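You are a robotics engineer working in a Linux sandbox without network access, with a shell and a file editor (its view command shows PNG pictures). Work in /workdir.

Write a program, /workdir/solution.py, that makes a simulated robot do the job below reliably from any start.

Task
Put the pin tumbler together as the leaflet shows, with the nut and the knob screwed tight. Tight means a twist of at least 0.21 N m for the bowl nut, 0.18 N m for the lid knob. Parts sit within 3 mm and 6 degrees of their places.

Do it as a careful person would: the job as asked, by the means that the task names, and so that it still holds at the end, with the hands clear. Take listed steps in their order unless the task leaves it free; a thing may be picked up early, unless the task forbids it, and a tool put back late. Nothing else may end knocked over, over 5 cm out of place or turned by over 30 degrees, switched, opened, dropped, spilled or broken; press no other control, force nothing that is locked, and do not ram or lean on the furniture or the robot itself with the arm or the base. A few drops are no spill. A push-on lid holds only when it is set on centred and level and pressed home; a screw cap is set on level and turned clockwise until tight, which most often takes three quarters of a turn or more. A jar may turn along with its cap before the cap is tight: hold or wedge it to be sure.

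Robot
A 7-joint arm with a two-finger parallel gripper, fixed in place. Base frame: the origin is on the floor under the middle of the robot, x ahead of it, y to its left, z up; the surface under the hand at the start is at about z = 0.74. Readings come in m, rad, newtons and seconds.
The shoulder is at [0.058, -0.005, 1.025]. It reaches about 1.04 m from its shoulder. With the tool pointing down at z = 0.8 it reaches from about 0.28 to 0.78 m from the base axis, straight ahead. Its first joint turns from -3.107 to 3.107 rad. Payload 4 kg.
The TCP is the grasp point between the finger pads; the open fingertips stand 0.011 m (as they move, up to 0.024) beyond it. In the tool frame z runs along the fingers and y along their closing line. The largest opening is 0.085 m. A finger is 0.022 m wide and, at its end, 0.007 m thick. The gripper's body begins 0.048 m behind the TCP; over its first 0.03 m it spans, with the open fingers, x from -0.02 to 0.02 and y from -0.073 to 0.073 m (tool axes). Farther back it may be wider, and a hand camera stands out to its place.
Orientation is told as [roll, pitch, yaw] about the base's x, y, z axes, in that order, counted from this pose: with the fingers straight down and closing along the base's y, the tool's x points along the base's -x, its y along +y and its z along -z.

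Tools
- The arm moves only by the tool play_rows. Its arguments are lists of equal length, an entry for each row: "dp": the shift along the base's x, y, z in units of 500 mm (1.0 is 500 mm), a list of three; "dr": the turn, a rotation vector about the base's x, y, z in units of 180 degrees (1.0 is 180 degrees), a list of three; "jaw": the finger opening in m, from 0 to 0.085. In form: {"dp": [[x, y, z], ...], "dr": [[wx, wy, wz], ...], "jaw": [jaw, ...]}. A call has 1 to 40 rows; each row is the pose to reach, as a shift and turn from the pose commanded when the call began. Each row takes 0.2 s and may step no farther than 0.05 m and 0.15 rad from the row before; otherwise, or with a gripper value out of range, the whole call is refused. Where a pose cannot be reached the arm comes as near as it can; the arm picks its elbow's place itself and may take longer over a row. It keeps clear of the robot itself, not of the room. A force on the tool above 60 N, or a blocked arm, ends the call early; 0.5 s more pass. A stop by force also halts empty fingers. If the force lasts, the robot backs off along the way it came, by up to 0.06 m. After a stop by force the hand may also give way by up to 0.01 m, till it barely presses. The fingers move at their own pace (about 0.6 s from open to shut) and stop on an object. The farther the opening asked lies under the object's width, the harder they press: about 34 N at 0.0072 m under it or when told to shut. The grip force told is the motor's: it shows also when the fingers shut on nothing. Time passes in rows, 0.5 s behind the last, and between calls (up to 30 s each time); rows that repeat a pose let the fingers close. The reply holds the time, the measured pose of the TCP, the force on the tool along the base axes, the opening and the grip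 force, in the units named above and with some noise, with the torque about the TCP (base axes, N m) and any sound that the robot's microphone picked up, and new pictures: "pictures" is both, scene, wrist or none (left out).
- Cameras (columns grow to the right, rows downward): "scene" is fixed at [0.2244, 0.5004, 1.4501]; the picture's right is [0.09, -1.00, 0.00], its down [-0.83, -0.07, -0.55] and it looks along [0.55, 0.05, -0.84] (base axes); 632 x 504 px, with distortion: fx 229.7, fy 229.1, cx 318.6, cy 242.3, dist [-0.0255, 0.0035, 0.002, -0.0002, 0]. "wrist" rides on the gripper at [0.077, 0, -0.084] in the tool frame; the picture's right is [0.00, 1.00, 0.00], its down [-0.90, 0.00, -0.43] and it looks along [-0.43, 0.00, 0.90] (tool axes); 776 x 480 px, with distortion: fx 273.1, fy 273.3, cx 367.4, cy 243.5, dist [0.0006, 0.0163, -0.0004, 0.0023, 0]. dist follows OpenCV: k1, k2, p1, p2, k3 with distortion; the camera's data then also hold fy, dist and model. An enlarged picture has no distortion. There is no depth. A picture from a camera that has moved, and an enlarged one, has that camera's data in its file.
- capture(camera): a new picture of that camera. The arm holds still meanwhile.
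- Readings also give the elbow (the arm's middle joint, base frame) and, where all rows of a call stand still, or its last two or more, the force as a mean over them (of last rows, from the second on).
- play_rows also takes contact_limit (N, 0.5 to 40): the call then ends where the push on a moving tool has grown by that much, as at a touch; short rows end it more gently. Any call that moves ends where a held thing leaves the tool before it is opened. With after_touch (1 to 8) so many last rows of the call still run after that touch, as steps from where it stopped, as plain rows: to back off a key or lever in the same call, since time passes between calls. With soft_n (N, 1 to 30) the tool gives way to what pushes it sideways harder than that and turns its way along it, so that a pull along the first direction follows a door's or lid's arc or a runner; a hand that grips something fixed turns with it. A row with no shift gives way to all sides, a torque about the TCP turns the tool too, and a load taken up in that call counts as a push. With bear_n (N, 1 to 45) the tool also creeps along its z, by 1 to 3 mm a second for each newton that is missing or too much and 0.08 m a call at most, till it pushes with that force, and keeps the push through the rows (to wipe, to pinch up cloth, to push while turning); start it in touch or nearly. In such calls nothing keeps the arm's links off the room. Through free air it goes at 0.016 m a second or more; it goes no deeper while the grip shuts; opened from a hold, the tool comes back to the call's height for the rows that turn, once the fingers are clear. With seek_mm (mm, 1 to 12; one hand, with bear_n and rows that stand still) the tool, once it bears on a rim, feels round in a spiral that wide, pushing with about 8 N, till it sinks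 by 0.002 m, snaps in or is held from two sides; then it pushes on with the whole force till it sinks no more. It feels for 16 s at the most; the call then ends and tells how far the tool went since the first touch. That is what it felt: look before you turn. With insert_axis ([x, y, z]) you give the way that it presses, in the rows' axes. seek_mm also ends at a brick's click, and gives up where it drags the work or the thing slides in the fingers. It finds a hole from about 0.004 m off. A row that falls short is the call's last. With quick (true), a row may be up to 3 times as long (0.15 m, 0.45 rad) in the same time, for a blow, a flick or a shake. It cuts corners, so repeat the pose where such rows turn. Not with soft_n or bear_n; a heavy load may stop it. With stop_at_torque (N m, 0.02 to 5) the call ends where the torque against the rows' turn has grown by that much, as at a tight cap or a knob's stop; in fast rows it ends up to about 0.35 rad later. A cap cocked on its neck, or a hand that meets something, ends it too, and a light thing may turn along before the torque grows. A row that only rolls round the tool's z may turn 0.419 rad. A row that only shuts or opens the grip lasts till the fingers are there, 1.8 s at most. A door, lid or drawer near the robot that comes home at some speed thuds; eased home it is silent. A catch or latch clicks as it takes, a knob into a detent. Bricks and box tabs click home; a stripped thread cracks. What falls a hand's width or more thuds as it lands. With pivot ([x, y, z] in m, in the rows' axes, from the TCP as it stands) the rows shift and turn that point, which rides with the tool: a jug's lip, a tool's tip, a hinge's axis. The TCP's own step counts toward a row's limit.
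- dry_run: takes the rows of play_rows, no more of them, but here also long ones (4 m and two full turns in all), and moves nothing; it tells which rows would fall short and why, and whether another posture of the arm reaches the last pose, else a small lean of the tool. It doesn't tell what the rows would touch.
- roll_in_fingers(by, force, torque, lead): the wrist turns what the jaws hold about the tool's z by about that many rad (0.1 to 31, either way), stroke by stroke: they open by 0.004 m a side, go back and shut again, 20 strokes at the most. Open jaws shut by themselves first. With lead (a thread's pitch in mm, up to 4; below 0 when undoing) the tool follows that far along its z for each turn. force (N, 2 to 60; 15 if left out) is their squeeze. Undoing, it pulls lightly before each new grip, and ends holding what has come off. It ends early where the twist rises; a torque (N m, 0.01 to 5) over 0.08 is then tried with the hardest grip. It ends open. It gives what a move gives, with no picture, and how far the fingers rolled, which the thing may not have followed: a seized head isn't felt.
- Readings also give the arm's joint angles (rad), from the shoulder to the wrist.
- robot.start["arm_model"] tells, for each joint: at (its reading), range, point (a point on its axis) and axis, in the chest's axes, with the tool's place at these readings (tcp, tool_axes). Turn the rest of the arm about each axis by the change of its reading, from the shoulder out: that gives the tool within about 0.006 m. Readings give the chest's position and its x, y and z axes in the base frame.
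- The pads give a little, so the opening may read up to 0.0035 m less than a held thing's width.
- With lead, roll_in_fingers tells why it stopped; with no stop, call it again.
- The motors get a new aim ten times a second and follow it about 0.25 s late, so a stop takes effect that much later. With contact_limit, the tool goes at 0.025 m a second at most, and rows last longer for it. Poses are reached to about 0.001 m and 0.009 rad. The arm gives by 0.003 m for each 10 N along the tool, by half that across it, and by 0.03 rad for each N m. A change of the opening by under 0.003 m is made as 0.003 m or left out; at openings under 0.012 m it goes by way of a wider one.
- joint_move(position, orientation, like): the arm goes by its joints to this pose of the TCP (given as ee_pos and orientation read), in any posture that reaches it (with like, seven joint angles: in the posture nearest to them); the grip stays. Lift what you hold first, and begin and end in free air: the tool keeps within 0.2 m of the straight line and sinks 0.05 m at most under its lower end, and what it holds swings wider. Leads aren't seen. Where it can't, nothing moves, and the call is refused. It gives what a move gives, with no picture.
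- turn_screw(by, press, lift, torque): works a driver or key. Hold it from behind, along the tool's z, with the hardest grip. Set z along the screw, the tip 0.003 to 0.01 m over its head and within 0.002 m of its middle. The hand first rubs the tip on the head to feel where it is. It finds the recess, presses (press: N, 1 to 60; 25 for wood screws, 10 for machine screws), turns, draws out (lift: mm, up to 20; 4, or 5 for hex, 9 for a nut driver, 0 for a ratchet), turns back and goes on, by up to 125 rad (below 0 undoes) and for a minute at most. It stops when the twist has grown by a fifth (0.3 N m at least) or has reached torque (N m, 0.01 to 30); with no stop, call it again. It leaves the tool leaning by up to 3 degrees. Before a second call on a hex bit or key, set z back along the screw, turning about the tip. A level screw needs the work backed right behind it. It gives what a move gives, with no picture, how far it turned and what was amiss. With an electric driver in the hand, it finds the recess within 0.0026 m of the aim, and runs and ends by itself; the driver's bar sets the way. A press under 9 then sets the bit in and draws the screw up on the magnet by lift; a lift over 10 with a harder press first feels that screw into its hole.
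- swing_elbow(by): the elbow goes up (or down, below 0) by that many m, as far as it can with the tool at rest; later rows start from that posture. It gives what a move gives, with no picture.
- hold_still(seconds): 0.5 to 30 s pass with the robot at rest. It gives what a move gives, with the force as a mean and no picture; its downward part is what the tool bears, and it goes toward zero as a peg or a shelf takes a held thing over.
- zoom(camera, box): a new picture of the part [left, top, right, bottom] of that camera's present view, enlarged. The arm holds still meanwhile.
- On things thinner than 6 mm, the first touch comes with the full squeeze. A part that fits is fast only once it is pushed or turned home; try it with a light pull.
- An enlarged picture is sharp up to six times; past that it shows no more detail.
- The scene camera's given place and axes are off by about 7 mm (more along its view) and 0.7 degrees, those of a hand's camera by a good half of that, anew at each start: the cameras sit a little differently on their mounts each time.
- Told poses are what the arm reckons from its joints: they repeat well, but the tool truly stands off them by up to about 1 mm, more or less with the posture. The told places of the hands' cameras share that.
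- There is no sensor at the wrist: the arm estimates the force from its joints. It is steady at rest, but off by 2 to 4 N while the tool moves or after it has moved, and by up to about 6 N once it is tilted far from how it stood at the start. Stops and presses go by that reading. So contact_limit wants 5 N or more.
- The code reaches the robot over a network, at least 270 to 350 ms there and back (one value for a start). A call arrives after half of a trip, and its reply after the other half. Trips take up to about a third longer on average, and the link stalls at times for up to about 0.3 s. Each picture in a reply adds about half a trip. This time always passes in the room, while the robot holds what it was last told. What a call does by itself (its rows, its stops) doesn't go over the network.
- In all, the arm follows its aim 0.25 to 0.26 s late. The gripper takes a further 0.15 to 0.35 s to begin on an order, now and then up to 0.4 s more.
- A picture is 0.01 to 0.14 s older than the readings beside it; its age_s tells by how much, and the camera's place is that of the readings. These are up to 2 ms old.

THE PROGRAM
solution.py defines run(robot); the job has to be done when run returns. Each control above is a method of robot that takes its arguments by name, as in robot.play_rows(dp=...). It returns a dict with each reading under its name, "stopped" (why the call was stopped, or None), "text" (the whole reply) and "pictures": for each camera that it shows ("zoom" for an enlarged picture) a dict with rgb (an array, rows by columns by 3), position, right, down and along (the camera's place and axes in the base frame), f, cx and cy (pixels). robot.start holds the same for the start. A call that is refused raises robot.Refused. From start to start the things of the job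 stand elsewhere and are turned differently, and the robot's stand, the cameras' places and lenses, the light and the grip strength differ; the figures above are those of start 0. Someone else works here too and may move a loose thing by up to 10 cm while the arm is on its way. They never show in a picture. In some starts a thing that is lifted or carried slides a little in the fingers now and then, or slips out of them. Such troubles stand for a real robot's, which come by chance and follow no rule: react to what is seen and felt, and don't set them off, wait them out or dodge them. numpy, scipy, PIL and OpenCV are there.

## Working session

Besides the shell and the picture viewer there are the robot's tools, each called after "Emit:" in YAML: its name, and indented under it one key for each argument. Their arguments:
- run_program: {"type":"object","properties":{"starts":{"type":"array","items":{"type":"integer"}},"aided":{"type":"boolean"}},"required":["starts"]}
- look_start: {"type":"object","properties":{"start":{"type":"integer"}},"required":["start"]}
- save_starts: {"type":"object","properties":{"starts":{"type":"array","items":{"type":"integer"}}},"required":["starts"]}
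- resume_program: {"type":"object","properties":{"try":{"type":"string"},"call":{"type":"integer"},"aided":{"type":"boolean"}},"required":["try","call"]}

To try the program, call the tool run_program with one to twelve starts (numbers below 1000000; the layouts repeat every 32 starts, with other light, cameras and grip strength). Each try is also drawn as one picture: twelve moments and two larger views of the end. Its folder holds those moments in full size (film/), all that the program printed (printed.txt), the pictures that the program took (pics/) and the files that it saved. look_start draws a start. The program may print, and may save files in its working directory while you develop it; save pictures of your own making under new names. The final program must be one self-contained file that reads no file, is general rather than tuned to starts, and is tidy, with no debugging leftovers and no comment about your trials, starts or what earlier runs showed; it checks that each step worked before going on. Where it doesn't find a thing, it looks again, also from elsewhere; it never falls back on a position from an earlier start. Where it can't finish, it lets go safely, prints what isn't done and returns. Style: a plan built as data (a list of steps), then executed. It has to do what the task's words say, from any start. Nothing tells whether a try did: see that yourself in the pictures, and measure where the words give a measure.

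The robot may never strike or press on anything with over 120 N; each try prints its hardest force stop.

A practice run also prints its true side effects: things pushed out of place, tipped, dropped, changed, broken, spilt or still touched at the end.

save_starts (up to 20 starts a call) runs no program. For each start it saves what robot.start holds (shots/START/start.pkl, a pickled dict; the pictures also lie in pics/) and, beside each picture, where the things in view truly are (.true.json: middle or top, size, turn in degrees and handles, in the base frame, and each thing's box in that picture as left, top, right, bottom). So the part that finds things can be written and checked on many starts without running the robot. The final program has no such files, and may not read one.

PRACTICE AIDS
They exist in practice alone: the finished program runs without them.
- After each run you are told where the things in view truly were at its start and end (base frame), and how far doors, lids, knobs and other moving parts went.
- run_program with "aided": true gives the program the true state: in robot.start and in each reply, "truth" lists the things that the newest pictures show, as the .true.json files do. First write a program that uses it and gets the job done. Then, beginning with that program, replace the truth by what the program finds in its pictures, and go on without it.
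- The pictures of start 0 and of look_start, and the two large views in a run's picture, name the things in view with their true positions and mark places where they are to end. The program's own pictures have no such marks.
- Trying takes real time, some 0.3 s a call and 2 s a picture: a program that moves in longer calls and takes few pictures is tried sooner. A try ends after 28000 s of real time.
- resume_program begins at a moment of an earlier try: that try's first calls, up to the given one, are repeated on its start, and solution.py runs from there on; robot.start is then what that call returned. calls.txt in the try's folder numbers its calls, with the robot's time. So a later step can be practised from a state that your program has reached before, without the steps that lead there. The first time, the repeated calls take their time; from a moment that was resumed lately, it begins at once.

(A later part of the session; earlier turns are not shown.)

```bash
cd /workdir; wc -l src/*.py dev/*.py; cat src/10_head.py src/20_arm.py
```

```text
   105 src/10_head.py
   164 src/20_arm.py
   230 src/30_see.py
    70 src/35_spot.py
   189 src/40_parts.py
    91 src/50_grip.py
   442 src/60_job.py
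    23 dev/e1.py
    30 dev/e2.py
    26 dev/extra_drop.py
    12 dev/extra_knob.py
    60 dev/fit0.py
    14 dev/g1.py
    31 dev/g2.py
    37 dev/g3.py
    33 dev/g4.py
    19 dev/h1.py
    21 dev/h2.py
    23 dev/h3.py
    36 dev/h4.py
    19 dev/h5.py
    18 dev/k1.py
    21 dev/k2.py
    52 dev/lib0.py
    88 dev/log.py
    14 dev/m1.py
    15 dev/m2.py
    17 dev/m3.py
    11 dev/meas.py
    12 dev/mont.py
    13 dev/mv.py
    27 dev/off.py
     4 dev/pic.py
    23 dev/replay.py
    21 dev/sim.py
    78 dev/x1.py
    40 dev/x2.py
    29 dev/x3.py
    50 dev/x4.py
    19 dev/x5.py
    22 dev/x6.py
    15 dev/x7.py
    52 dev/xc.py
  2316 total
"""Puts the pin tumbler together: springs, deck, bowl, washer, nut, lid and knob.

The hand camera is calibrated on the tumbler's base. Every part is then located by fitting
its outline to pictures: where it stands, how it sits in the fingers and how it came to rest.
Poses are 4 x 4 matrices; a part's origin is the middle of its underside, with z up.
"""
from contextlib import suppress
from dataclasses import dataclass, replace
from itertools import product

import cv2
import numpy as np
from scipy.ndimage import map_coordinates
from scipy.spatial.transform import Rotation

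MM = 0.001
TABLE = 0.74
UP = np.array([0.0, 0.0, 1.0])
FINGERS_DOWN = np.diag([-1.0, 1.0, -1.0])
FULLY_OPEN = 0.085


class Trouble(Exception):
    """Something did not work out, so that the step has to be tried again."""


class Slipped(Trouble):
    """What the fingers held is gone."""


# ---------------------------------------------------------------- poses

def turn(vector):
    return Rotation.from_rotvec(vector).as_matrix()


def turn_vector(matrix):
    return Rotation.from_matrix(matrix).as_rotvec()


def pose_at(position, rotation=None):
    pose = np.eye(4)
    pose[:3, 3] = position
    if rotation is not None:
        pose[:3, :3] = rotation
    return pose


def upright(x, y, z, yaw=0.0):
    return pose_at([x, y, z], turn(UP * yaw))


def shifted(pose, shift):
    return pose_at(pose[:3, 3] + shift, pose[:3, :3])


def spun(pose, angle):
    """The pose turned about its own z."""
    return pose @ upright(0, 0, 0, angle)


def nudge(six):
    """The pose of a shift (first three numbers) and a turn (last three)."""
    return pose_at(six[:3], turn(six[3:]))


def step_between(start, goal):
    """The shift and the turn, along the base's axes, that lead from one pose to the other."""
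    return goal[:3, 3] - start[:3, 3], turn_vector(goal[:3, :3] @ start[:3, :3].T)


def stepped(pose, shift, twist):
    return pose_at(pose[:3, 3] + shift, turn(twist) @ pose[:3, :3])


def carry(pose, points):
    return np.asarray(points) @ pose[:3, :3].T + pose[:3, 3]


def level(angle):
    """The level unit vector at this angle from the base's x."""
    return np.stack([np.cos(angle), np.sin(angle), np.zeros_like(angle)], axis=-1)


def wrap(angle, period=2 * np.pi):
    return (angle + period / 2) % period - period / 2


def yaw_of(pose):
    return np.arctan2(pose[1, 0] - pose[0, 1], pose[0, 0] + pose[1, 1])


def tilt_of(pose):
    return np.arccos(np.clip(pose[2, 2], -1, 1))


def apart(a, b):
    """The level distance between two points."""
    return np.hypot(a[0] - b[0], a[1] - b[1])


def unit(vectors):
    return vectors / np.maximum(np.linalg.norm(vectors, axis=-1, keepdims=True), 1e-12)


# ---------------------------------------------------------------- the arm

SHOULDER = np.array([0.06, 0.0, 1.025])
UPPER_ARM, FOREARM, WRIST_TO_TCP = 0.4208, 0.3143, 0.3095
STRETCH = 0.728
PALM = -0.048


def fingertip(opening):
    """How far the fingertips stand beyond the TCP at this opening."""
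    return np.interp(opening, [0, 0.02, 0.035, 0.05, 0.065, 0.085],
                     np.array([24.2, 23.8, 22.6, 20.5, 17.3, 11.0]) * MM)


def bearing(point):
    """The direction in which a point lies, seen from the shoulder."""
    return np.arctan2(point[1] - SHOULDER[1], point[0] - SHOULDER[0])


def hand(heading, lean=0.0, toward=0.0):
    """The tool's rotation with its camera side at `heading` and its tip leaning `toward`."""
    return turn(level(toward - np.pi / 2) * lean) @ turn(UP * (heading + np.pi)) @ FINGERS_DOWN


def swing_and_heading(pose):
    """Splits the tool's rotation into a lean and a heading within the wrist's one turn."""
    axis = np.cross(-UP, pose[:3, 2])
    swing = unit(axis) * np.arccos(np.clip(-pose[2, 2], -1, 1))
    side = turn(-swing) @ pose[:3, 0]
    outward = bearing(pose[:3, 3])
    return swing, outward + wrap(np.arctan2(side[1], side[0]) - outward)


def wrist_twist(pose):
    return swing_and_heading(pose)[1] - bearing(pose[:3, 3])


def to_wrist(pose):
    """The vector from the shoulder to the wrist."""
    return pose[:3, 3] - WRIST_TO_TCP * pose[:3, 2] - SHOULDER


def in_reach(pose):
    return np.linalg.norm(to_wrist(pose)) <= STRETCH


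def wrist_bend(pose):
    """The angle between forearm and tool with the elbow up. A straight wrist moves badly."""
    span = min(np.linalg.norm(to_wrist(pose)), STRETCH)
    droop = np.arccos((span ** 2 + FOREARM ** 2 - UPPER_ARM ** 2) / (2 * span * FOREARM))
    forearm = turn(unit(np.cross(UP, to_wrist(pose))) * droop) @ unit(to_wrist(pose))
    return np.arccos(np.clip(forearm @ pose[:3, 2], -1, 1))


def drawn_in(pose, radius):
    """The pose, shifted toward the robot till it is within this distance of the shoulder."""
    beyond = max(apart(pose[:3, 3], SHOULDER) - radius, 0)
    return shifted(pose, -level(bearing(pose[:3, 3])) * beyond)


def reaching(pose):
    """The pose, leaning outward about the TCP as far as it takes to reach it."""
    for lean in np.arange(0, 0.6, 0.02):
        leaning = stepped(pose, 0, level(bearing(pose[:3, 3]) - np.pi / 2) * lean)
        if in_reach(leaning):
            break
    return leaning


class Arm:
    """Moves the tool. `pose` is what the readings tell, `aim` what the rows have asked for."""

    def __init__(self, robot):
        self.robot = robot
        self.jaw = FULLY_OPEN
        self.note(robot.start)

    def note(self, reply, aim=None):
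        self.reply = reply
        rotation = Rotation.from_euler("xyz", reply["orientation"]).as_matrix() @ FINGERS_DOWN
        self.pose = pose_at(reply["ee_pos"], rotation)
        self.opening = reply["opening"]
        self.aim = self.pose
        if aim is not None and not reply["stopped"]:
            shift, twist = step_between(aim, self.pose)
            if np.linalg.norm(shift) < 2 * MM and np.linalg.norm(twist) < 0.02:
                self.aim = stepped(aim, 0.3 * shift, 0.3 * twist)
        return reply

    @property
    def position(self):
        return self.pose[:3, 3].copy()

    def play(self, shifts, turns=None, **options):
        """Plays rows given in metres and radians."""
        shifts = np.array(shifts, float)
        turns = np.zeros_like(shifts) if turns is None else np.array(turns, float)
        reply = self.robot.play_rows(dp=(shifts / 0.5).tolist(), dr=(turns / np.pi).tolist(),
                                     jaw=[float(self.jaw)] * len(shifts), **options)
        return self.note(reply, stepped(self.aim, shifts[-1], turns[-1]))

    def follow(self, *goals, pace=1.0, **options):
        """Goes through these poses on straight lines, starting and ending gently."""
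        keys = np.array([[*pose[:3, 3], *swing, heading] for pose in (self.aim, *goals)
                         for swing, heading in [swing_and_heading(pose)]])
        legs = np.diff(keys, axis=0)
        turning = np.linalg.norm(legs[:, 3:6], axis=1) + abs(legs[:, 6])
        effort = np.maximum(np.linalg.norm(legs[:, :3], axis=1) / 0.042, turning / 0.135) / pace
        marks = np.concatenate([[0], np.cumsum(effort + 1e-6)])
        count = int(np.ceil(marks[-1])) + (2 if marks[-1] > 0.3 else 0)
        speed = np.minimum(1, np.minimum(np.arange(count, 0, -1), np.arange(1, count + 1)) / 3)
        along = np.cumsum(speed) / speed.sum() * marks[-1]
        rows = np.array([np.interp(along, marks, column) for column in keys.T]).T
        poses = [pose_at(row[:3], turn(row[3:6]) @ hand(row[6])) for row in rows]
        while poses:
            steps = [step_between(self.aim, pose) for pose in poses[:40]]
            wide = [i for i, (_, twist) in enumerate(steps) if np.linalg.norm(twist) > 2.9]
            steps = steps[:wide[0]] if wide else steps
            if self.play(*zip(*steps), **options)["stopped"]:
                break
            poses = poses[len(steps):]
        return self.reply

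    def settle(self, goal, point=(0, 0, 0), within=0.5 * MM):
        """Trims away the level miss that the servos leave at a point riding with the tool."""
        for _ in range(3):
            miss = (carry(goal, point) - carry(self.pose, point)) * [1, 1, 0]
            if np.linalg.norm(miss) < within:
                return
            self.slide(0.7 * miss)

    def set_jaw(self, jaw):
        self.jaw = jaw
        return self.play([[0, 0, 0]] * 2)

    def slide(self, shift, step=0.01, **options):
        """Shifts the tool straight, without turning it."""
        shift = np.asarray(shift, float)
        count = int(np.clip(np.ceil(np.linalg.norm(shift) / step), 1, 40))
        return self.play(np.outer(np.arange(1, count + 1) / count, shift), **options)

    def roll(self, by, torque, lead):
        """Turns what stands between the jaws; tells whether the twist has stopped that."""
        reply = self.note(self.robot.roll_in_fingers(by=float(by), force=20, torque=torque,
                                                     lead=float(np.copysign(lead, by))))
        return "rose to the torque" in reply["text"] or "turns too hard" in reply["text"]

    def unwind(self):
        """Rolls the tool till the last joint is in mid-range, and brings the elbow up."""
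        angle = self.reply["joint angles"][6]
        shares = np.linspace(0, 1, int(abs(angle) / 0.25) + 2)[1:]
        self.play(np.zeros((len(shares), 3)), np.outer(shares * angle, self.aim[:3, 2]))
        if abs(self.reply["joint angles"][2]) > 0.7:
            self.note(self.robot.swing_elbow(by=0.2))

    def unfold(self, goal):
        """Goes by the joints into the elbow-up posture with the wrist in mid-range."""
        like = [bearing(goal[:3, 3]), 0.5, 0.0, 1.2, 0.0, 1.4, wrist_twist(goal)]
        angles = Rotation.from_matrix(goal[:3, :3] @ FINGERS_DOWN).as_euler("xyz")
        self.note(self.robot.joint_move(position=goal[:3, 3].tolist(),
                                        orientation=angles.tolist(),
                                        like=[float(angle) for angle in like]))
```

```bash
cd /workdir; cat src/30_see.py src/35_spot.py
```

```text
# ---------------------------------------------------------------- pictures

FAINTEST_EDGE = 1.5


class View:
    """A picture of the hand camera, with the camera's and the tool's pose."""

    def __init__(self, picture, mount, correction, opening):
        self.rgb = np.asarray(picture["rgb"])
        self.size = np.array(self.rgb.shape[1::-1])
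        self.focal = np.array([picture["f"], picture.get("fy", picture["f"])])
        self.centre = np.array([picture["cx"], picture["cy"]])
        self.dist = picture.get("dist")
        self.told = told_pose(picture)
        self.tool = self.told @ np.linalg.inv(mount)
        self.pose = self.told @ correction
        self.opening = opening
        self.smooth = cv2.GaussianBlur(self.rgb.astype(np.float32), (0, 0), 1.0)

    @property
    def position(self):
        return self.pose[:3, 3]

    def project(self, points, pose=None):
        pose = self.pose if pose is None else pose
        local = (points - pose[:3, 3]) @ pose[:3, :3]
        flat = np.clip(local[..., :2] / np.maximum(local[..., 2:], 1e-3), -3, 3)
        if self.dist is not None:
            k1, k2, p1, p2, k3 = self.dist
            x, y = flat[..., 0], flat[..., 1]
            r2 = x * x + y * y
            gain = 1 + r2 * (k1 + r2 * (k2 + r2 * k3))
            flat = np.stack([x * gain + 2 * p1 * x * y + p2 * (r2 + 2 * x * x),
                             y * gain + p1 * (r2 + 2 * y * y) + 2 * p2 * x * y], axis=-1)
        return flat * self.focal + self.centre

    def shows(self, points):
        """Which of these points are inside the picture and not behind the gripper."""
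        pixels = self.project(points)
        seen = np.all((pixels > 3) & (pixels < self.size - 4), axis=-1)
        to_tool = np.linalg.inv(self.tool)
        eye = carry(to_tool, self.position)
        rays = carry(to_tool, points) - eye + 1e-9
        for low, high in gripper_boxes(self.opening):
            a, b = (low - eye) / rays, (high - eye) / rays
            enter, leave = np.minimum(a, b).max(axis=-1), np.maximum(a, b).min(axis=-1)
            seen &= (enter > leave) | (enter > 1)
        return seen

    def edges_across(self, pixels, normals, reach):
        """The offset along each normal of the best colour edge, and whether there is one."""
        steps = np.arange(-reach - 1, reach + 1.01, 0.5)
        along = normals[:, ::-1] * [1, -1]
        profile = 0
        for side in (-1.5, 0, 1.5):
            spots = (pixels + side * along)[:, None] + normals[:, None] * steps[:, None]
            profile += np.stack([map_coordinates(self.smooth[..., c], spots.T[::-1], order=1,
                                                 mode="nearest").T for c in range(3)], -1) / 3
        slope = np.linalg.norm(profile[:, 2:] - profile[:, :-2], axis=-1)
        steps = steps[1:-1]
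        before, here, after = slope[:, :-2], slope[:, 1:-1], slope[:, 2:]
        peaks = np.where((here >= before) & (here >= after), here, 0)
        best = np.argmax(peaks * np.exp(-(steps[1:-1] / reach) ** 2), axis=1)
        a, b, c = (values[np.arange(len(best)), best] for values in (before, peaks, after))
        offset = steps[1:-1][best] + 0.25 * (a - c) / np.minimum(a - 2 * b + c, -1e-3)
        return offset, b > FAINTEST_EDGE

    def edge_field(self, blur):
        """Per pixel, the strength of the colour edge (0 to 1) with twice its direction."""
        image = cv2.GaussianBlur(self.smooth, (0, 0), blur)
        gx, gy = (cv2.Sobel(image, cv2.CV_32F, *order) * blur / 8 for order in ((1, 0), (0, 1)))
        doubled = np.stack([(gx * gx - gy * gy).sum(-1), 2 * (gx * gy).sum(-1)], axis=-1)
        strength = np.sqrt(np.linalg.norm(doubled, axis=-1))
        nearby = cv2.dilate(strength, np.ones((2 * round(1.5 * blur) + 1,) * 2, np.uint8))
        return unit(doubled) * (strength / (nearby + 3 * FAINTEST_EDGE))[..., None]


def told_pose(picture):
    axes = np.column_stack([picture["right"], picture["down"], picture["along"]])
    return pose_at(picture["position"], Rotation.from_matrix(axes).as_matrix())


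def gripper_boxes(opening):
    """Boxes in the tool frame, as (low, high) corners, round the fingers, links and palm."""
    tip, gap = fingertip(opening), opening / 2 - 0.5 * MM
    boxes = [([-0.012, gap, -0.03], [0.012, gap + 0.010, tip + MM]),
             ([-0.015, gap, -0.03], [0.015, gap + 0.018, tip - 0.018]),
             ([-0.021, gap + 0.004, -0.09], [0.021, gap + 0.036, tip - 0.038]),
             ([-0.021, 0.0, -0.09], [0.021, 0.045, PALM])]
    mirror = np.array([1, -1, 1])
    return [(np.array(low) * side, np.array(high) * side)
            for low, high in boxes for side in (1, mirror)]


# ---------------------------------------------------------------- outlines

@dataclass
class Outline:
    """Points on a part's edges. One counts only where its `facing` points at the camera."""
    points: np.ndarray
    tangents: np.ndarray
    facing: np.ndarray

    def __add__(self, other):
        return Outline(np.vstack([self.points, other.points]),
                       np.vstack([self.tangents, other.tangents]),
                       np.vstack([self.facing, other.facing]))

    def moved(self, pose):
        return Outline(carry(pose, self.points), self.tangents @ pose[:3, :3].T,
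                       self.facing @ pose[:3, :3].T)

    def rim(self):
        """Its outermost edges."""
        radial = np.linalg.norm(self.points[:, :2], axis=1)
        outer = radial > 0.9 * radial.max()
        return Outline(self.points[outer], self.tangents[outer], self.facing[outer])

    def seen_in(self, view, pose):
        """The points that this view shows of the part at this pose, their pixels and normals."""
        placed = self.moved(pose)
        toward = (placed.facing * unit(view.position - placed.points)).sum(axis=1)
        seen = view.shows(placed.points) & ((toward > 0.04) | ~self.facing.any(axis=1))
        pixels = view.project(placed.points[seen])
        along = unit(view.project(placed.points[seen] + 1e-5 * placed.tangents[seen]) - pixels)
        return self.points[seen], pixels, along[:, ::-1] * [1, -1]


def ring(radius, z, count=48, side=0, slope=0.0, lobes=0, swell=0.0):
    """A level ring (mm); with side 1 or -1 only its part near to or far from the camera."""
    angles = np.arange(count) * 2 * np.pi / count

    def curve(at):
        return (level(at) * (radius + swell * np.cos(lobes * at))[:, None] + z * UP) * MM

    tangents = unit(curve(angles + 1e-4) - curve(angles - 1e-4))
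    return Outline(curve(angles), tangents, side * np.cross(tangents, UP) + slope * UP)


def frame(length, width, z, count=16):
    """A level rectangle (mm)."""
    corners = np.array([[x * length / 2, y * width / 2, z]
                        for x, y in ((1, 1), (-1, 1), (-1, -1), (1, -1))]) * MM
    sides = np.roll(corners, -1, axis=0) - corners
    points = (corners + np.linspace(0.1, 0.9, count)[:, None, None] * sides).reshape(-1, 3)
    return Outline(points, np.tile(unit(sides), (count, 1)), np.zeros_like(points))


def repeated(outline, places):
    copies = [outline.moved(pose_at(place)) for place in places]
    return sum(copies[1:], copies[0])


# ---------------------------------------------------------------- fitting

def grid(step, *spans):
    """Shifts in these steps, as far as each of the spans (vectors) reaches either way."""
    counts = [round(np.linalg.norm(span) / step) for span in spans]
    return np.array([sum(k * step * unit(np.asarray(span)) for k, span in zip(ks, spans))
                     for ks in product(*(range(-count, count + 1) for count in counts))])


def best_of(views, outline, poses, shifts, step):
    """Among these poses, with each of the shifts, the few whose outlines lie best on edges."""
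    scores = np.zeros((len(poses), len(shifts)))
    for view in views:
        distance = np.linalg.norm(carry(poses[0], outline.points.mean(axis=0)) - view.position)
        edges = view.edge_field(max(1.0, 0.6 * step * view.focal[0] / distance))
        for score, pose in zip(scores, poses):
            points, _, normals = outline.seen_in(view, pose)
            across, down = normals.T
            doubled = np.column_stack([across ** 2 - down ** 2, 2 * across * down])
            pixels = view.project(carry(pose, points) + shifts[:, None])
            pixels = np.clip(np.rint(pixels), 0, view.size - 1).astype(int)
            agreement = (edges[pixels[..., 1], pixels[..., 0]] * doubled).sum(axis=-1)
            score += np.maximum(agreement, -0.1).sum(axis=1) / max(len(points), 30)
    best = []
    while len(best) < 3 and scores.max() > -1:
        pose, shift = np.unravel_index(scores.argmax(), scores.shape)
        best.append(shifted(poses[pose], shifts[shift]))
        scores[:, np.linalg.norm(shifts - shifts[shift], axis=1) < 2.5 * step] = -1
    return best


def fit(views, outline, pose, spread, reaches=(6, 4, 2.5, 2.5), camera_spread=None):
    """Snaps the outline onto the edges in the views.

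    `spread` tells how far the pose may be off, along and about its own axes. With
    `camera_spread` the camera's place on its mount is fitted too. Gives the pose, the share
    of the outline that lies on edges, and the camera's correction.
    """
    spread = np.concatenate([spread, np.zeros(6) if camera_spread is None else camera_spread])
    free = np.flatnonzero(spread)
    scaled = np.zeros(len(free))
    starts = [view.pose for view in views]

    def unpack(values):
        full = np.zeros(12)
        full[free] = values * spread[free]
        return pose @ nudge(full[:6]), nudge(full[6:])

    def misses(values):
        placed, correction = unpack(values)
        return np.concatenate([
            ((view.project(carry(placed, points), start @ correction) - found) * normals).sum(1)
            for view, start, (points, found, normals) in zip(views, starts, matches)])

    for reach in reaches:
        placed, correction = unpack(scaled)
        matches, expected = [], 0
        for view, start in zip(views, starts):
            view.pose = start @ correction
            points, pixels, normals = outline.seen_in(view, placed)
            expected += len(points)
            if len(points) < 12:
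                return placed, 0.0, correction
            offset, ok = view.edges_across(pixels, normals, reach)
            matches.append((points[ok], (pixels + normals * offset[:, None])[ok], normals[ok]))
        for _ in range(4):
            miss = misses(scaled)
            slopes = np.column_stack([(misses(scaled + 1e-3 * axis) - miss) / 1e-3
                                      for axis in np.eye(len(free))])
            weights = 1 / (1 + (miss / max(0.7, reach / 4)) ** 2)
            normal = slopes.T @ (slopes * weights[:, None]) + 4 * np.eye(len(free))
            scaled -= np.linalg.solve(normal, slopes.T @ (weights * miss) + 4 * scaled)
    placed, correction = unpack(scaled)
    return placed, np.sum(abs(misses(scaled)) < 1.2) / expected, correction


# ---------------------------------------------------------------- spotting things on the mat

CELL = 0.003


def ramp(value, low, high):
    return np.clip((value - low) / (high - low), 0, 1)


def colour_shares(rgb):
    """For each colour's name, how much (0 to 1) each pixel has that colour."""
    r, g, b = np.moveaxis(rgb + 4.0, -1, 0)
    blue = ramp(b / g, 1.25, 1.5)
    green = ramp(g / r, 1.22, 1.4) * (1 - blue)
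    red = ramp(r / g, 1.5, 1.8)
    return dict(blue=blue, green=green, red=red, plain=np.clip(1 - blue - green - red, 0, 1))


@dataclass
class Patch:
    """How a thing looks from above: a disc, or with a `length` a bar, at some height."""
    colour: str
    width: float
    height: float
    length: float = 0.0

    def stencils(self, yaw):
        """Weights for the cells inside the patch and for those just round it."""
        cells = int(max(self.length, self.width) / CELL * 0.6) + 6
        x, y = np.meshgrid(*[np.arange(-cells, cells + 1) * CELL] * 2)
        along, across = x * np.cos(yaw) + y * np.sin(yaw), y * np.cos(yaw) - x * np.sin(yaw)
        beyond = np.hypot(x, y) - self.width / 2
        if self.length:
            beyond = np.maximum(abs(along) - self.length / 2, abs(across) - self.width / 2)
        inside, border = (beyond < -MM) & (beyond > -0.02), (beyond > 3 * MM) & (beyond < 0.012)
        return [(mask / mask.sum()).astype(np.float32) for mask in (inside, border)]


def spots(views, patch, count=4):
    """Level poses on the table where the views show this patch with the mat round it."""
    corner = np.mean([view.position for view in views], axis=0) - [0.6, 0.6, 0]
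    x, y = np.meshgrid(*[corner[axis] + np.arange(400) * CELL for axis in (0, 1)])
    points = np.stack([x, y, np.full_like(x, TABLE + patch.height)], axis=-1)
    seen, coloured, mat = np.zeros((3, *x.shape), np.float32)
    for view in views:
        shown = view.shows(points)
        pixels = view.project(points).astype(np.float32)
        shares = colour_shares(cv2.remap(view.smooth, pixels, None, cv2.INTER_LINEAR))
        seen += shown
        coloured += shown * shares[patch.colour]
        mat = np.maximum(mat, shown * shares["green"])
    coloured *= (1 - mat) / np.maximum(seen, 1)
    seen = np.minimum(seen, 1)

    def share(layer, stencil):
        return cv2.filter2D(layer, -1, stencil) / np.maximum(cv2.filter2D(seen, -1, stencil), 0.7)

    yaws = np.arange(0, np.pi, 0.06) if patch.length else [0.0]
    scores = np.array([share(coloured, inside) * share(mat, border)
                       for inside, border in map(patch.stencils, yaws)])
    score = scores.max(axis=0) * (np.hypot(x - SHOULDER[0], y - SHOULDER[1]) < 1.0)
    found, best = [], score.max()
    while len(found) < count and score.max() > max(0.35, 0.55 * best):
        cell = np.unravel_index(score.argmax(), score.shape)
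        yaw = yaws[scores[:, cell[0], cell[1]].argmax()]
        found.append(upright(x[cell], y[cell], TABLE, yaw))
        score[np.hypot(x - x[cell], y - y[cell]) < 0.8 * max(patch.width, patch.length)] = 0
    return found
```

```bash
cd /workdir; cat src/40_parts.py src/50_grip.py
```

```text
# ---------------------------------------------------------------- the parts

NEAR, FAR = 1, -1
PEGS = 59.4 * MM * level(np.arange(4) * np.pi / 2)
SPRING_POSTS = [np.array([along, 0, 8]) * MM for along in (-125, -85, -45, -5)]
WASHER_POST = np.array([40, 0, 14]) * MM
NUT_POST = np.array([105, 0, 8]) * MM


@dataclass(eq=False)
class Part:
    """What is known of a kind of part.

    `solids` are tubes (inner radius, outer radius, top; mm) that the hand keeps clear of.
    The jaws close on `width`, `off_axis` from the middle, with their tips `tips` over the
    underside. A part that is not round repeats itself after a turn of `period`.
    """
    name: str
    patch: Patch
    outline: Outline
    solids: list
    period: float = 0.0
    width: float = 0.0
    tips: float = 0.0
    off_axis: float = 0.0
    weight: float = 0.0

    @property
    def radius(self):
        return max(outer for _, outer, _ in self.solids) * MM

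    @property
    def height(self):
        return max(top for _, _, top in self.solids) * MM

    @property
    def jaw(self):
        return max(self.width + 0.016, 0.028)

    @property
    def large(self):
        return self.radius > 0.05

    def fills(self, opening):
        """Whether the shut jaws stand as they do on this part."""
        return max(self.width - 6 * MM, 0.3 * MM) < opening < self.width + 5 * MM

    def rim(self):
        """The part as it shows when others stand on it."""
        return replace(self, outline=self.outline.rim(), period=0.0)


BASE_RIM = ring(80, 47.2, 96, FAR, -0.128)
BASE = Part("base", Patch("plain", 0.16, 0.048),
            BASE_RIM + ring(76.8, 51.8, 48) + repeated(ring(3, 63, 20), PEGS),
            solids=[(0, 86, 52), (54, 65, 63)], period=np.pi / 2)
SPRING = Part("spring", Patch("plain", 0.019, 0.038),
              ring(9.25, 37.7, 64, FAR, 0.3) + ring(5.55, 37.7, 48, NEAR, 0.3)
              + ring(9.3, 0.3, 48, NEAR, -0.35),
              solids=[(0, 9.5, 38)], width=0.019, tips=0.009)
DECK = Part("motor deck", Patch("plain", 0.15, 0.032),
            ring(75, 32.2, 96) + repeated(ring(4.9, 32.2, 12), PEGS),
            solids=[(0, 75, 33), (0, 7, 151)], period=np.pi / 2, width=0.005, tips=0.113,
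            weight=5.5)
BOWL = Part("bowl", Patch("blue", 0.17, 0.084),
            ring(85, 84, 72) + ring(81.4, 84, 72) + ring(15, 62, 32) + ring(7.3, 62, 24),
            solids=[(81, 85, 84), (0, 15, 62)], width=0.004, tips=0.054, off_axis=0.0832,
            weight=3.5)
WASHER = Part("washer", Patch("plain", 0.032, 0.005),
              ring(15.85, 4.85, 64, FAR, 0.3) + ring(15.85, 0.3, 64, NEAR, -0.3)
              + ring(5.6, 4.85, 32, NEAR, 0.3),
              solids=[(0, 16, 5)], width=0.032, tips=-0.003)
NUT = Part("bowl nut", Patch("plain", 0.032, 0.011),
           ring(15.75, 10.5, 64, FAR, 0.3) + ring(15.75, 1, 64, NEAR, -0.3)
           + ring(5.5, 10.5, 32, NEAR, 0.3),
           solids=[(0, 16, 11)], width=0.0315, tips=0.002)
LID = Part("lid", Patch("plain", 0.174, 0.009),
           ring(87, 9.3, 96) + ring(16, 22, 32) + ring(3.75, 22, 16),
           solids=[(0, 87, 9.5), (0, 17, 22)], width=0.033, tips=0.0115, weight=1.0)
KNOB = Part("lid knob", Patch("red", 0.035, 0.018),
            ring(17.35, 19.6, 96, FAR, 0.3, lobes=6, swell=1.25)
            + ring(17.35, 6.4, 96, NEAR, -0.3, lobes=6, swell=1.25)
            + ring(3.5, 19.6, 32, NEAR, 0.3),
            solids=[(0, 18.5, 20)], period=np.pi / 3, width=0.036, tips=0.006)
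BOARD = Part("board", Patch("plain", 0.06, 0.008, length=0.3),
             frame(300, 60, 8) + repeated(ring(15.8, 5, 16), [WASHER_POST])
             + repeated(ring(15.5, 10, 24), [NUT_POST]),
             solids=[(0, 30, 8), (0, 4, 22)], period=2 * np.pi)


# ---------------------------------------------------------------- the hand camera

GOOD_FIT = 0.6


def best_spin(views, part, pose):
    yaws = np.linspace(-part.period / 2, part.period / 2, 80, endpoint=False)
    return best_of(views, part.outline, [spun(pose, yaw) for yaw in yaws], np.zeros((1, 3)), MM)[0]


def snapped(view, part, guesses, spread):
    """The pose near one of the guesses at which the part's outline lies on edges, or None."""
    best, to_beat = None, GOOD_FIT
    for pose in guesses:
        if part.period:
            pose = fit([view], part.outline, pose, [*spread, 0], (6, 4))[0]
            pose = best_spin([view], part, pose)
        pose, quality, _ = fit([view], part.outline, pose, [*spread, 0.03 * bool(part.period)])
        if quality > to_beat:
            best, to_beat = pose, quality + 0.05
    return best


class Eye:
    """Takes pictures with the hand camera and measures parts in them."""

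    def __init__(self, arm):
        self.arm = arm
        self.mounts = []
        self.correction = np.eye(4)
        self.doubt = 8 * MM
        self.wide = self.view_of(arm.robot.start["pictures"]["wrist"])

    def view_of(self, picture):
        self.mounts.append(np.linalg.inv(self.arm.pose) @ told_pose(picture))
        mounts = np.array(self.mounts)
        self.mount = pose_at(np.median(mounts[:, :3, 3], axis=0),
                             Rotation.from_matrix(mounts[:, :3, :3]).mean().as_matrix())
        return View(picture, self.mount, self.correction, self.arm.opening)

    def look(self):
        return self.view_of(self.arm.robot.capture(camera="wrist")["pictures"]["wrist"])

    def zoom(self, part, pose, margin):
        """An enlarged picture of the part with a margin round it."""
        camera = self.arm.pose @ self.mount @ self.correction
        points = carry(pose, part.outline.points)
        pixels = self.wide.project(points, camera)
        scale = self.wide.focal / max((points.mean(axis=0) - camera[:3, 3]) @ camera[:3, 2], 0.05)
        middle = (pixels.min(axis=0) + pixels.max(axis=0)) / 2
        half = np.maximum(np.ptp(pixels, axis=0) / 2 + margin * scale, 0.055 * scale)
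        low = np.clip(middle - half, 0, self.wide.size - 60)
        high = np.clip(middle + half, low + 60, self.wide.size)
        reply = self.arm.robot.zoom(camera="wrist", box=[int(edge) for edge in (*low, *high)])
        return self.view_of(reply["pictures"]["zoom"])

    def measure(self, part, guess, span, rise=0.0):
        """The pose of a part that stands within `span` of the guess, or None if none does.

        Its height may be off by `rise`.
        """
        view = self.zoom(part, guess, span + rise + 5 * MM)
        step = np.clip(span / 10, 0.5 * MM, 3 * MM)
        yaws = np.linspace(-0.08, 0.08, 17) if part.patch.length else [0.0]
        shifts = grid(step, level(0.0) * span, level(np.pi / 2) * span, UP * rise)
        guesses = best_of([view], part.outline, [spun(guess, yaw) for yaw in yaws], shifts, step)
        pose = snapped(view, part, guesses, [span, span, rise, 0, 0])
        return None if pose is None or abs(pose[2, 3] - guess[2, 3]) > rise + 2 * MM else pose

    def measure_held(self, part, held):
        """The part's pose in the tool frame after a slide in the fingers, or None.

        A large part may have swung as well; on a small one a slight swing does not show.
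        """
        view = self.zoom(part, self.arm.pose @ held, 0.015)
        swings, sideways, tilt, step = (0.3, 4 * MM, 0.05, MM) if part.large else (0, 0, 0, MM / 2)
        pads = pose_at([0, 0, fingertip(part.width) - 0.012])
        poses = [view.tool @ pads @ pose_at(np.zeros(3), turn(swing)) @ np.linalg.inv(pads) @ held
                 for swing in grid(0.02, [0, swings, 0])]
        shifts = grid(step, view.tool[:3, 0] * sideways, UP * 0.015)
        leeway = sideways + 0.3 * MM
        pose = snapped(view, part, best_of([view], part.outline, poses, shifts, step),
                       [leeway, leeway, 3 * MM, tilt, tilt])
        return None if pose is None else np.linalg.inv(view.tool) @ pose

    def calibrate(self, views, base):
        """Fits the camera's place on its mount to views of the base; gives the base's pose."""
        leeway = [5 * MM] * 3 + [0.007] * 3
        base, _, rough = fit(views, BASE_RIM, base, [5 * MM, 5 * MM, 0, 0, 0, 0],
                             (40, 30, 20, 12, 6, 3), leeway)
        base, quality, fine = fit(views, BASE.outline, best_spin(views, BASE, base),
                                  [MM, MM, 0, 0, 0, 0.02], (3, 2.5, 2.5), leeway)
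        if quality < GOOD_FIT:
            raise Trouble("the base does not show clearly")
        self.correction = self.correction @ rough @ fine
        self.doubt = 0.0
        return base


# ---------------------------------------------------------------- choosing grips

TWISTS = np.linspace(-2.4, 2.4, 49)
LEANS = np.arange(0, 0.85, 0.05)
PAD_HALF_WIDTH = 0.011
BODY = (np.array([-0.045, -0.045, -0.25]), np.array([0.045, 0.045, -0.078]))
CAMERA = (np.array([0.04, -0.03, -0.11]), np.array([0.10, 0.03, -0.065]))


@dataclass(eq=False)
class Thing:
    """A part, the board's post that it stands on, if any, and its pose: a guess while lost."""
    part: Part
    post: np.ndarray = None
    pose: np.ndarray = None
    lost: bool = True

    @property
    def position(self):
        return self.pose[:3, 3]

    def tubes(self):
        """Its solids, as rows of x, y, inner radius, outer radius and top."""
        stretch = max(self.part.patch.length - self.part.patch.width, 0) / 2
        return [(x, y, inner * MM, outer * MM, z + top * MM)
                for x, y, z in carry(self.pose, grid(0.02, level(0.0) * stretch))
                for inner, outer, top in self.part.solids]


def hand_points(opening):
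    shares = np.array(list(product(np.linspace(0, 1, 4), repeat=3)))
    return np.vstack([low + shares * (high - low)
                      for low, high in (*gripper_boxes(opening), BODY, CAMERA)])


def clearance(points, tubes):
    """The least distance between the points and those tubes that stand up among them."""
    x, y, inner, outer, top = tubes[tubes[:, 4] > points[:, 2].min()].T[..., None]
    radial = np.hypot(points[:, 0] - x, points[:, 1] - y)
    beside = np.maximum(np.maximum(inner - radial, radial - outer), 0)
    return np.hypot(beside, np.maximum(points[:, 2] - top, 0)).min(initial=1.0)


def grip_on(thing, pose, twist, lean=0.0, side=0):
    """The tool's pose for holding the thing, with the tip leaning toward the camera's side."""
    part, heading = thing.part, bearing(pose[:3, 3]) + twist
    rotation = hand(heading, lean, heading)
    across, closing, along = rotation.T
    tips = max(part.tips, part.height - 0.034 * np.cos(lean) + 0.010 * np.sin(lean))
    if thing.post is None:
        tips = max(tips, MM)
    behind = max(5 * MM, PAD_HALF_WIDTH * np.cos(lean) * (1 - np.sin(lean)))
    corner = pose[:3, 3] + UP * tips - level(heading) * behind + closing * side * part.off_axis
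    return pose_at(corner + PAD_HALF_WIDTH * across - fingertip(part.width) * along, rotation)


def over(part, grip):
    """The grip, raised till the fingertips are above the part."""
    return shifted(grip, UP * (part.height - part.tips + 0.012))


def choose_grip(thing, goal, tubes):
    """The grip that clears the tubes and reaches both thing and goal with the least lean."""
    sides = (1, -1) if thing.part.off_axis else (0,)
    points = hand_points(thing.part.jaw)
    leans = [lean for lean in LEANS
             if any(in_reach(shifted(grip_on(thing, goal, twist, lean, side), UP * 0.005))
                    for twist in TWISTS for side in sides)]
    options = []
    for twist, side in product(TWISTS, sides):
        for lean in leans:
            grip = grip_on(thing, thing.pose, twist, lean, side)
            if in_reach(over(thing.part, grip)):
                tight = max(0.015 - clearance(carry(grip, points), tubes), 0) / 0.015
                options.append((4 * lean + 0.15 * abs(twist) + 6 * tight ** 2, grip))
                break
    if not options:
        raise Trouble(f"the {thing.part.name} is out of reach")
    return min(options, key=lambda option: option[0])[1]


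def choose_yaw(goal, held, period):
    """The goal, turned by a whole number of periods, at which the arm holds the part best."""
    def strain(pose):
        tool = pose @ np.linalg.inv(held)
        beyond = max(np.linalg.norm(to_wrist(tool)) - STRETCH + 0.004, 0)
        return abs(wrist_twist(tool)) + 500 * beyond + 10 * max(0.5 - wrist_bend(tool), 0)

    return min((spun(goal, yaw) for yaw in np.arange(0, 2 * np.pi, period or 0.1)), key=strain)
```

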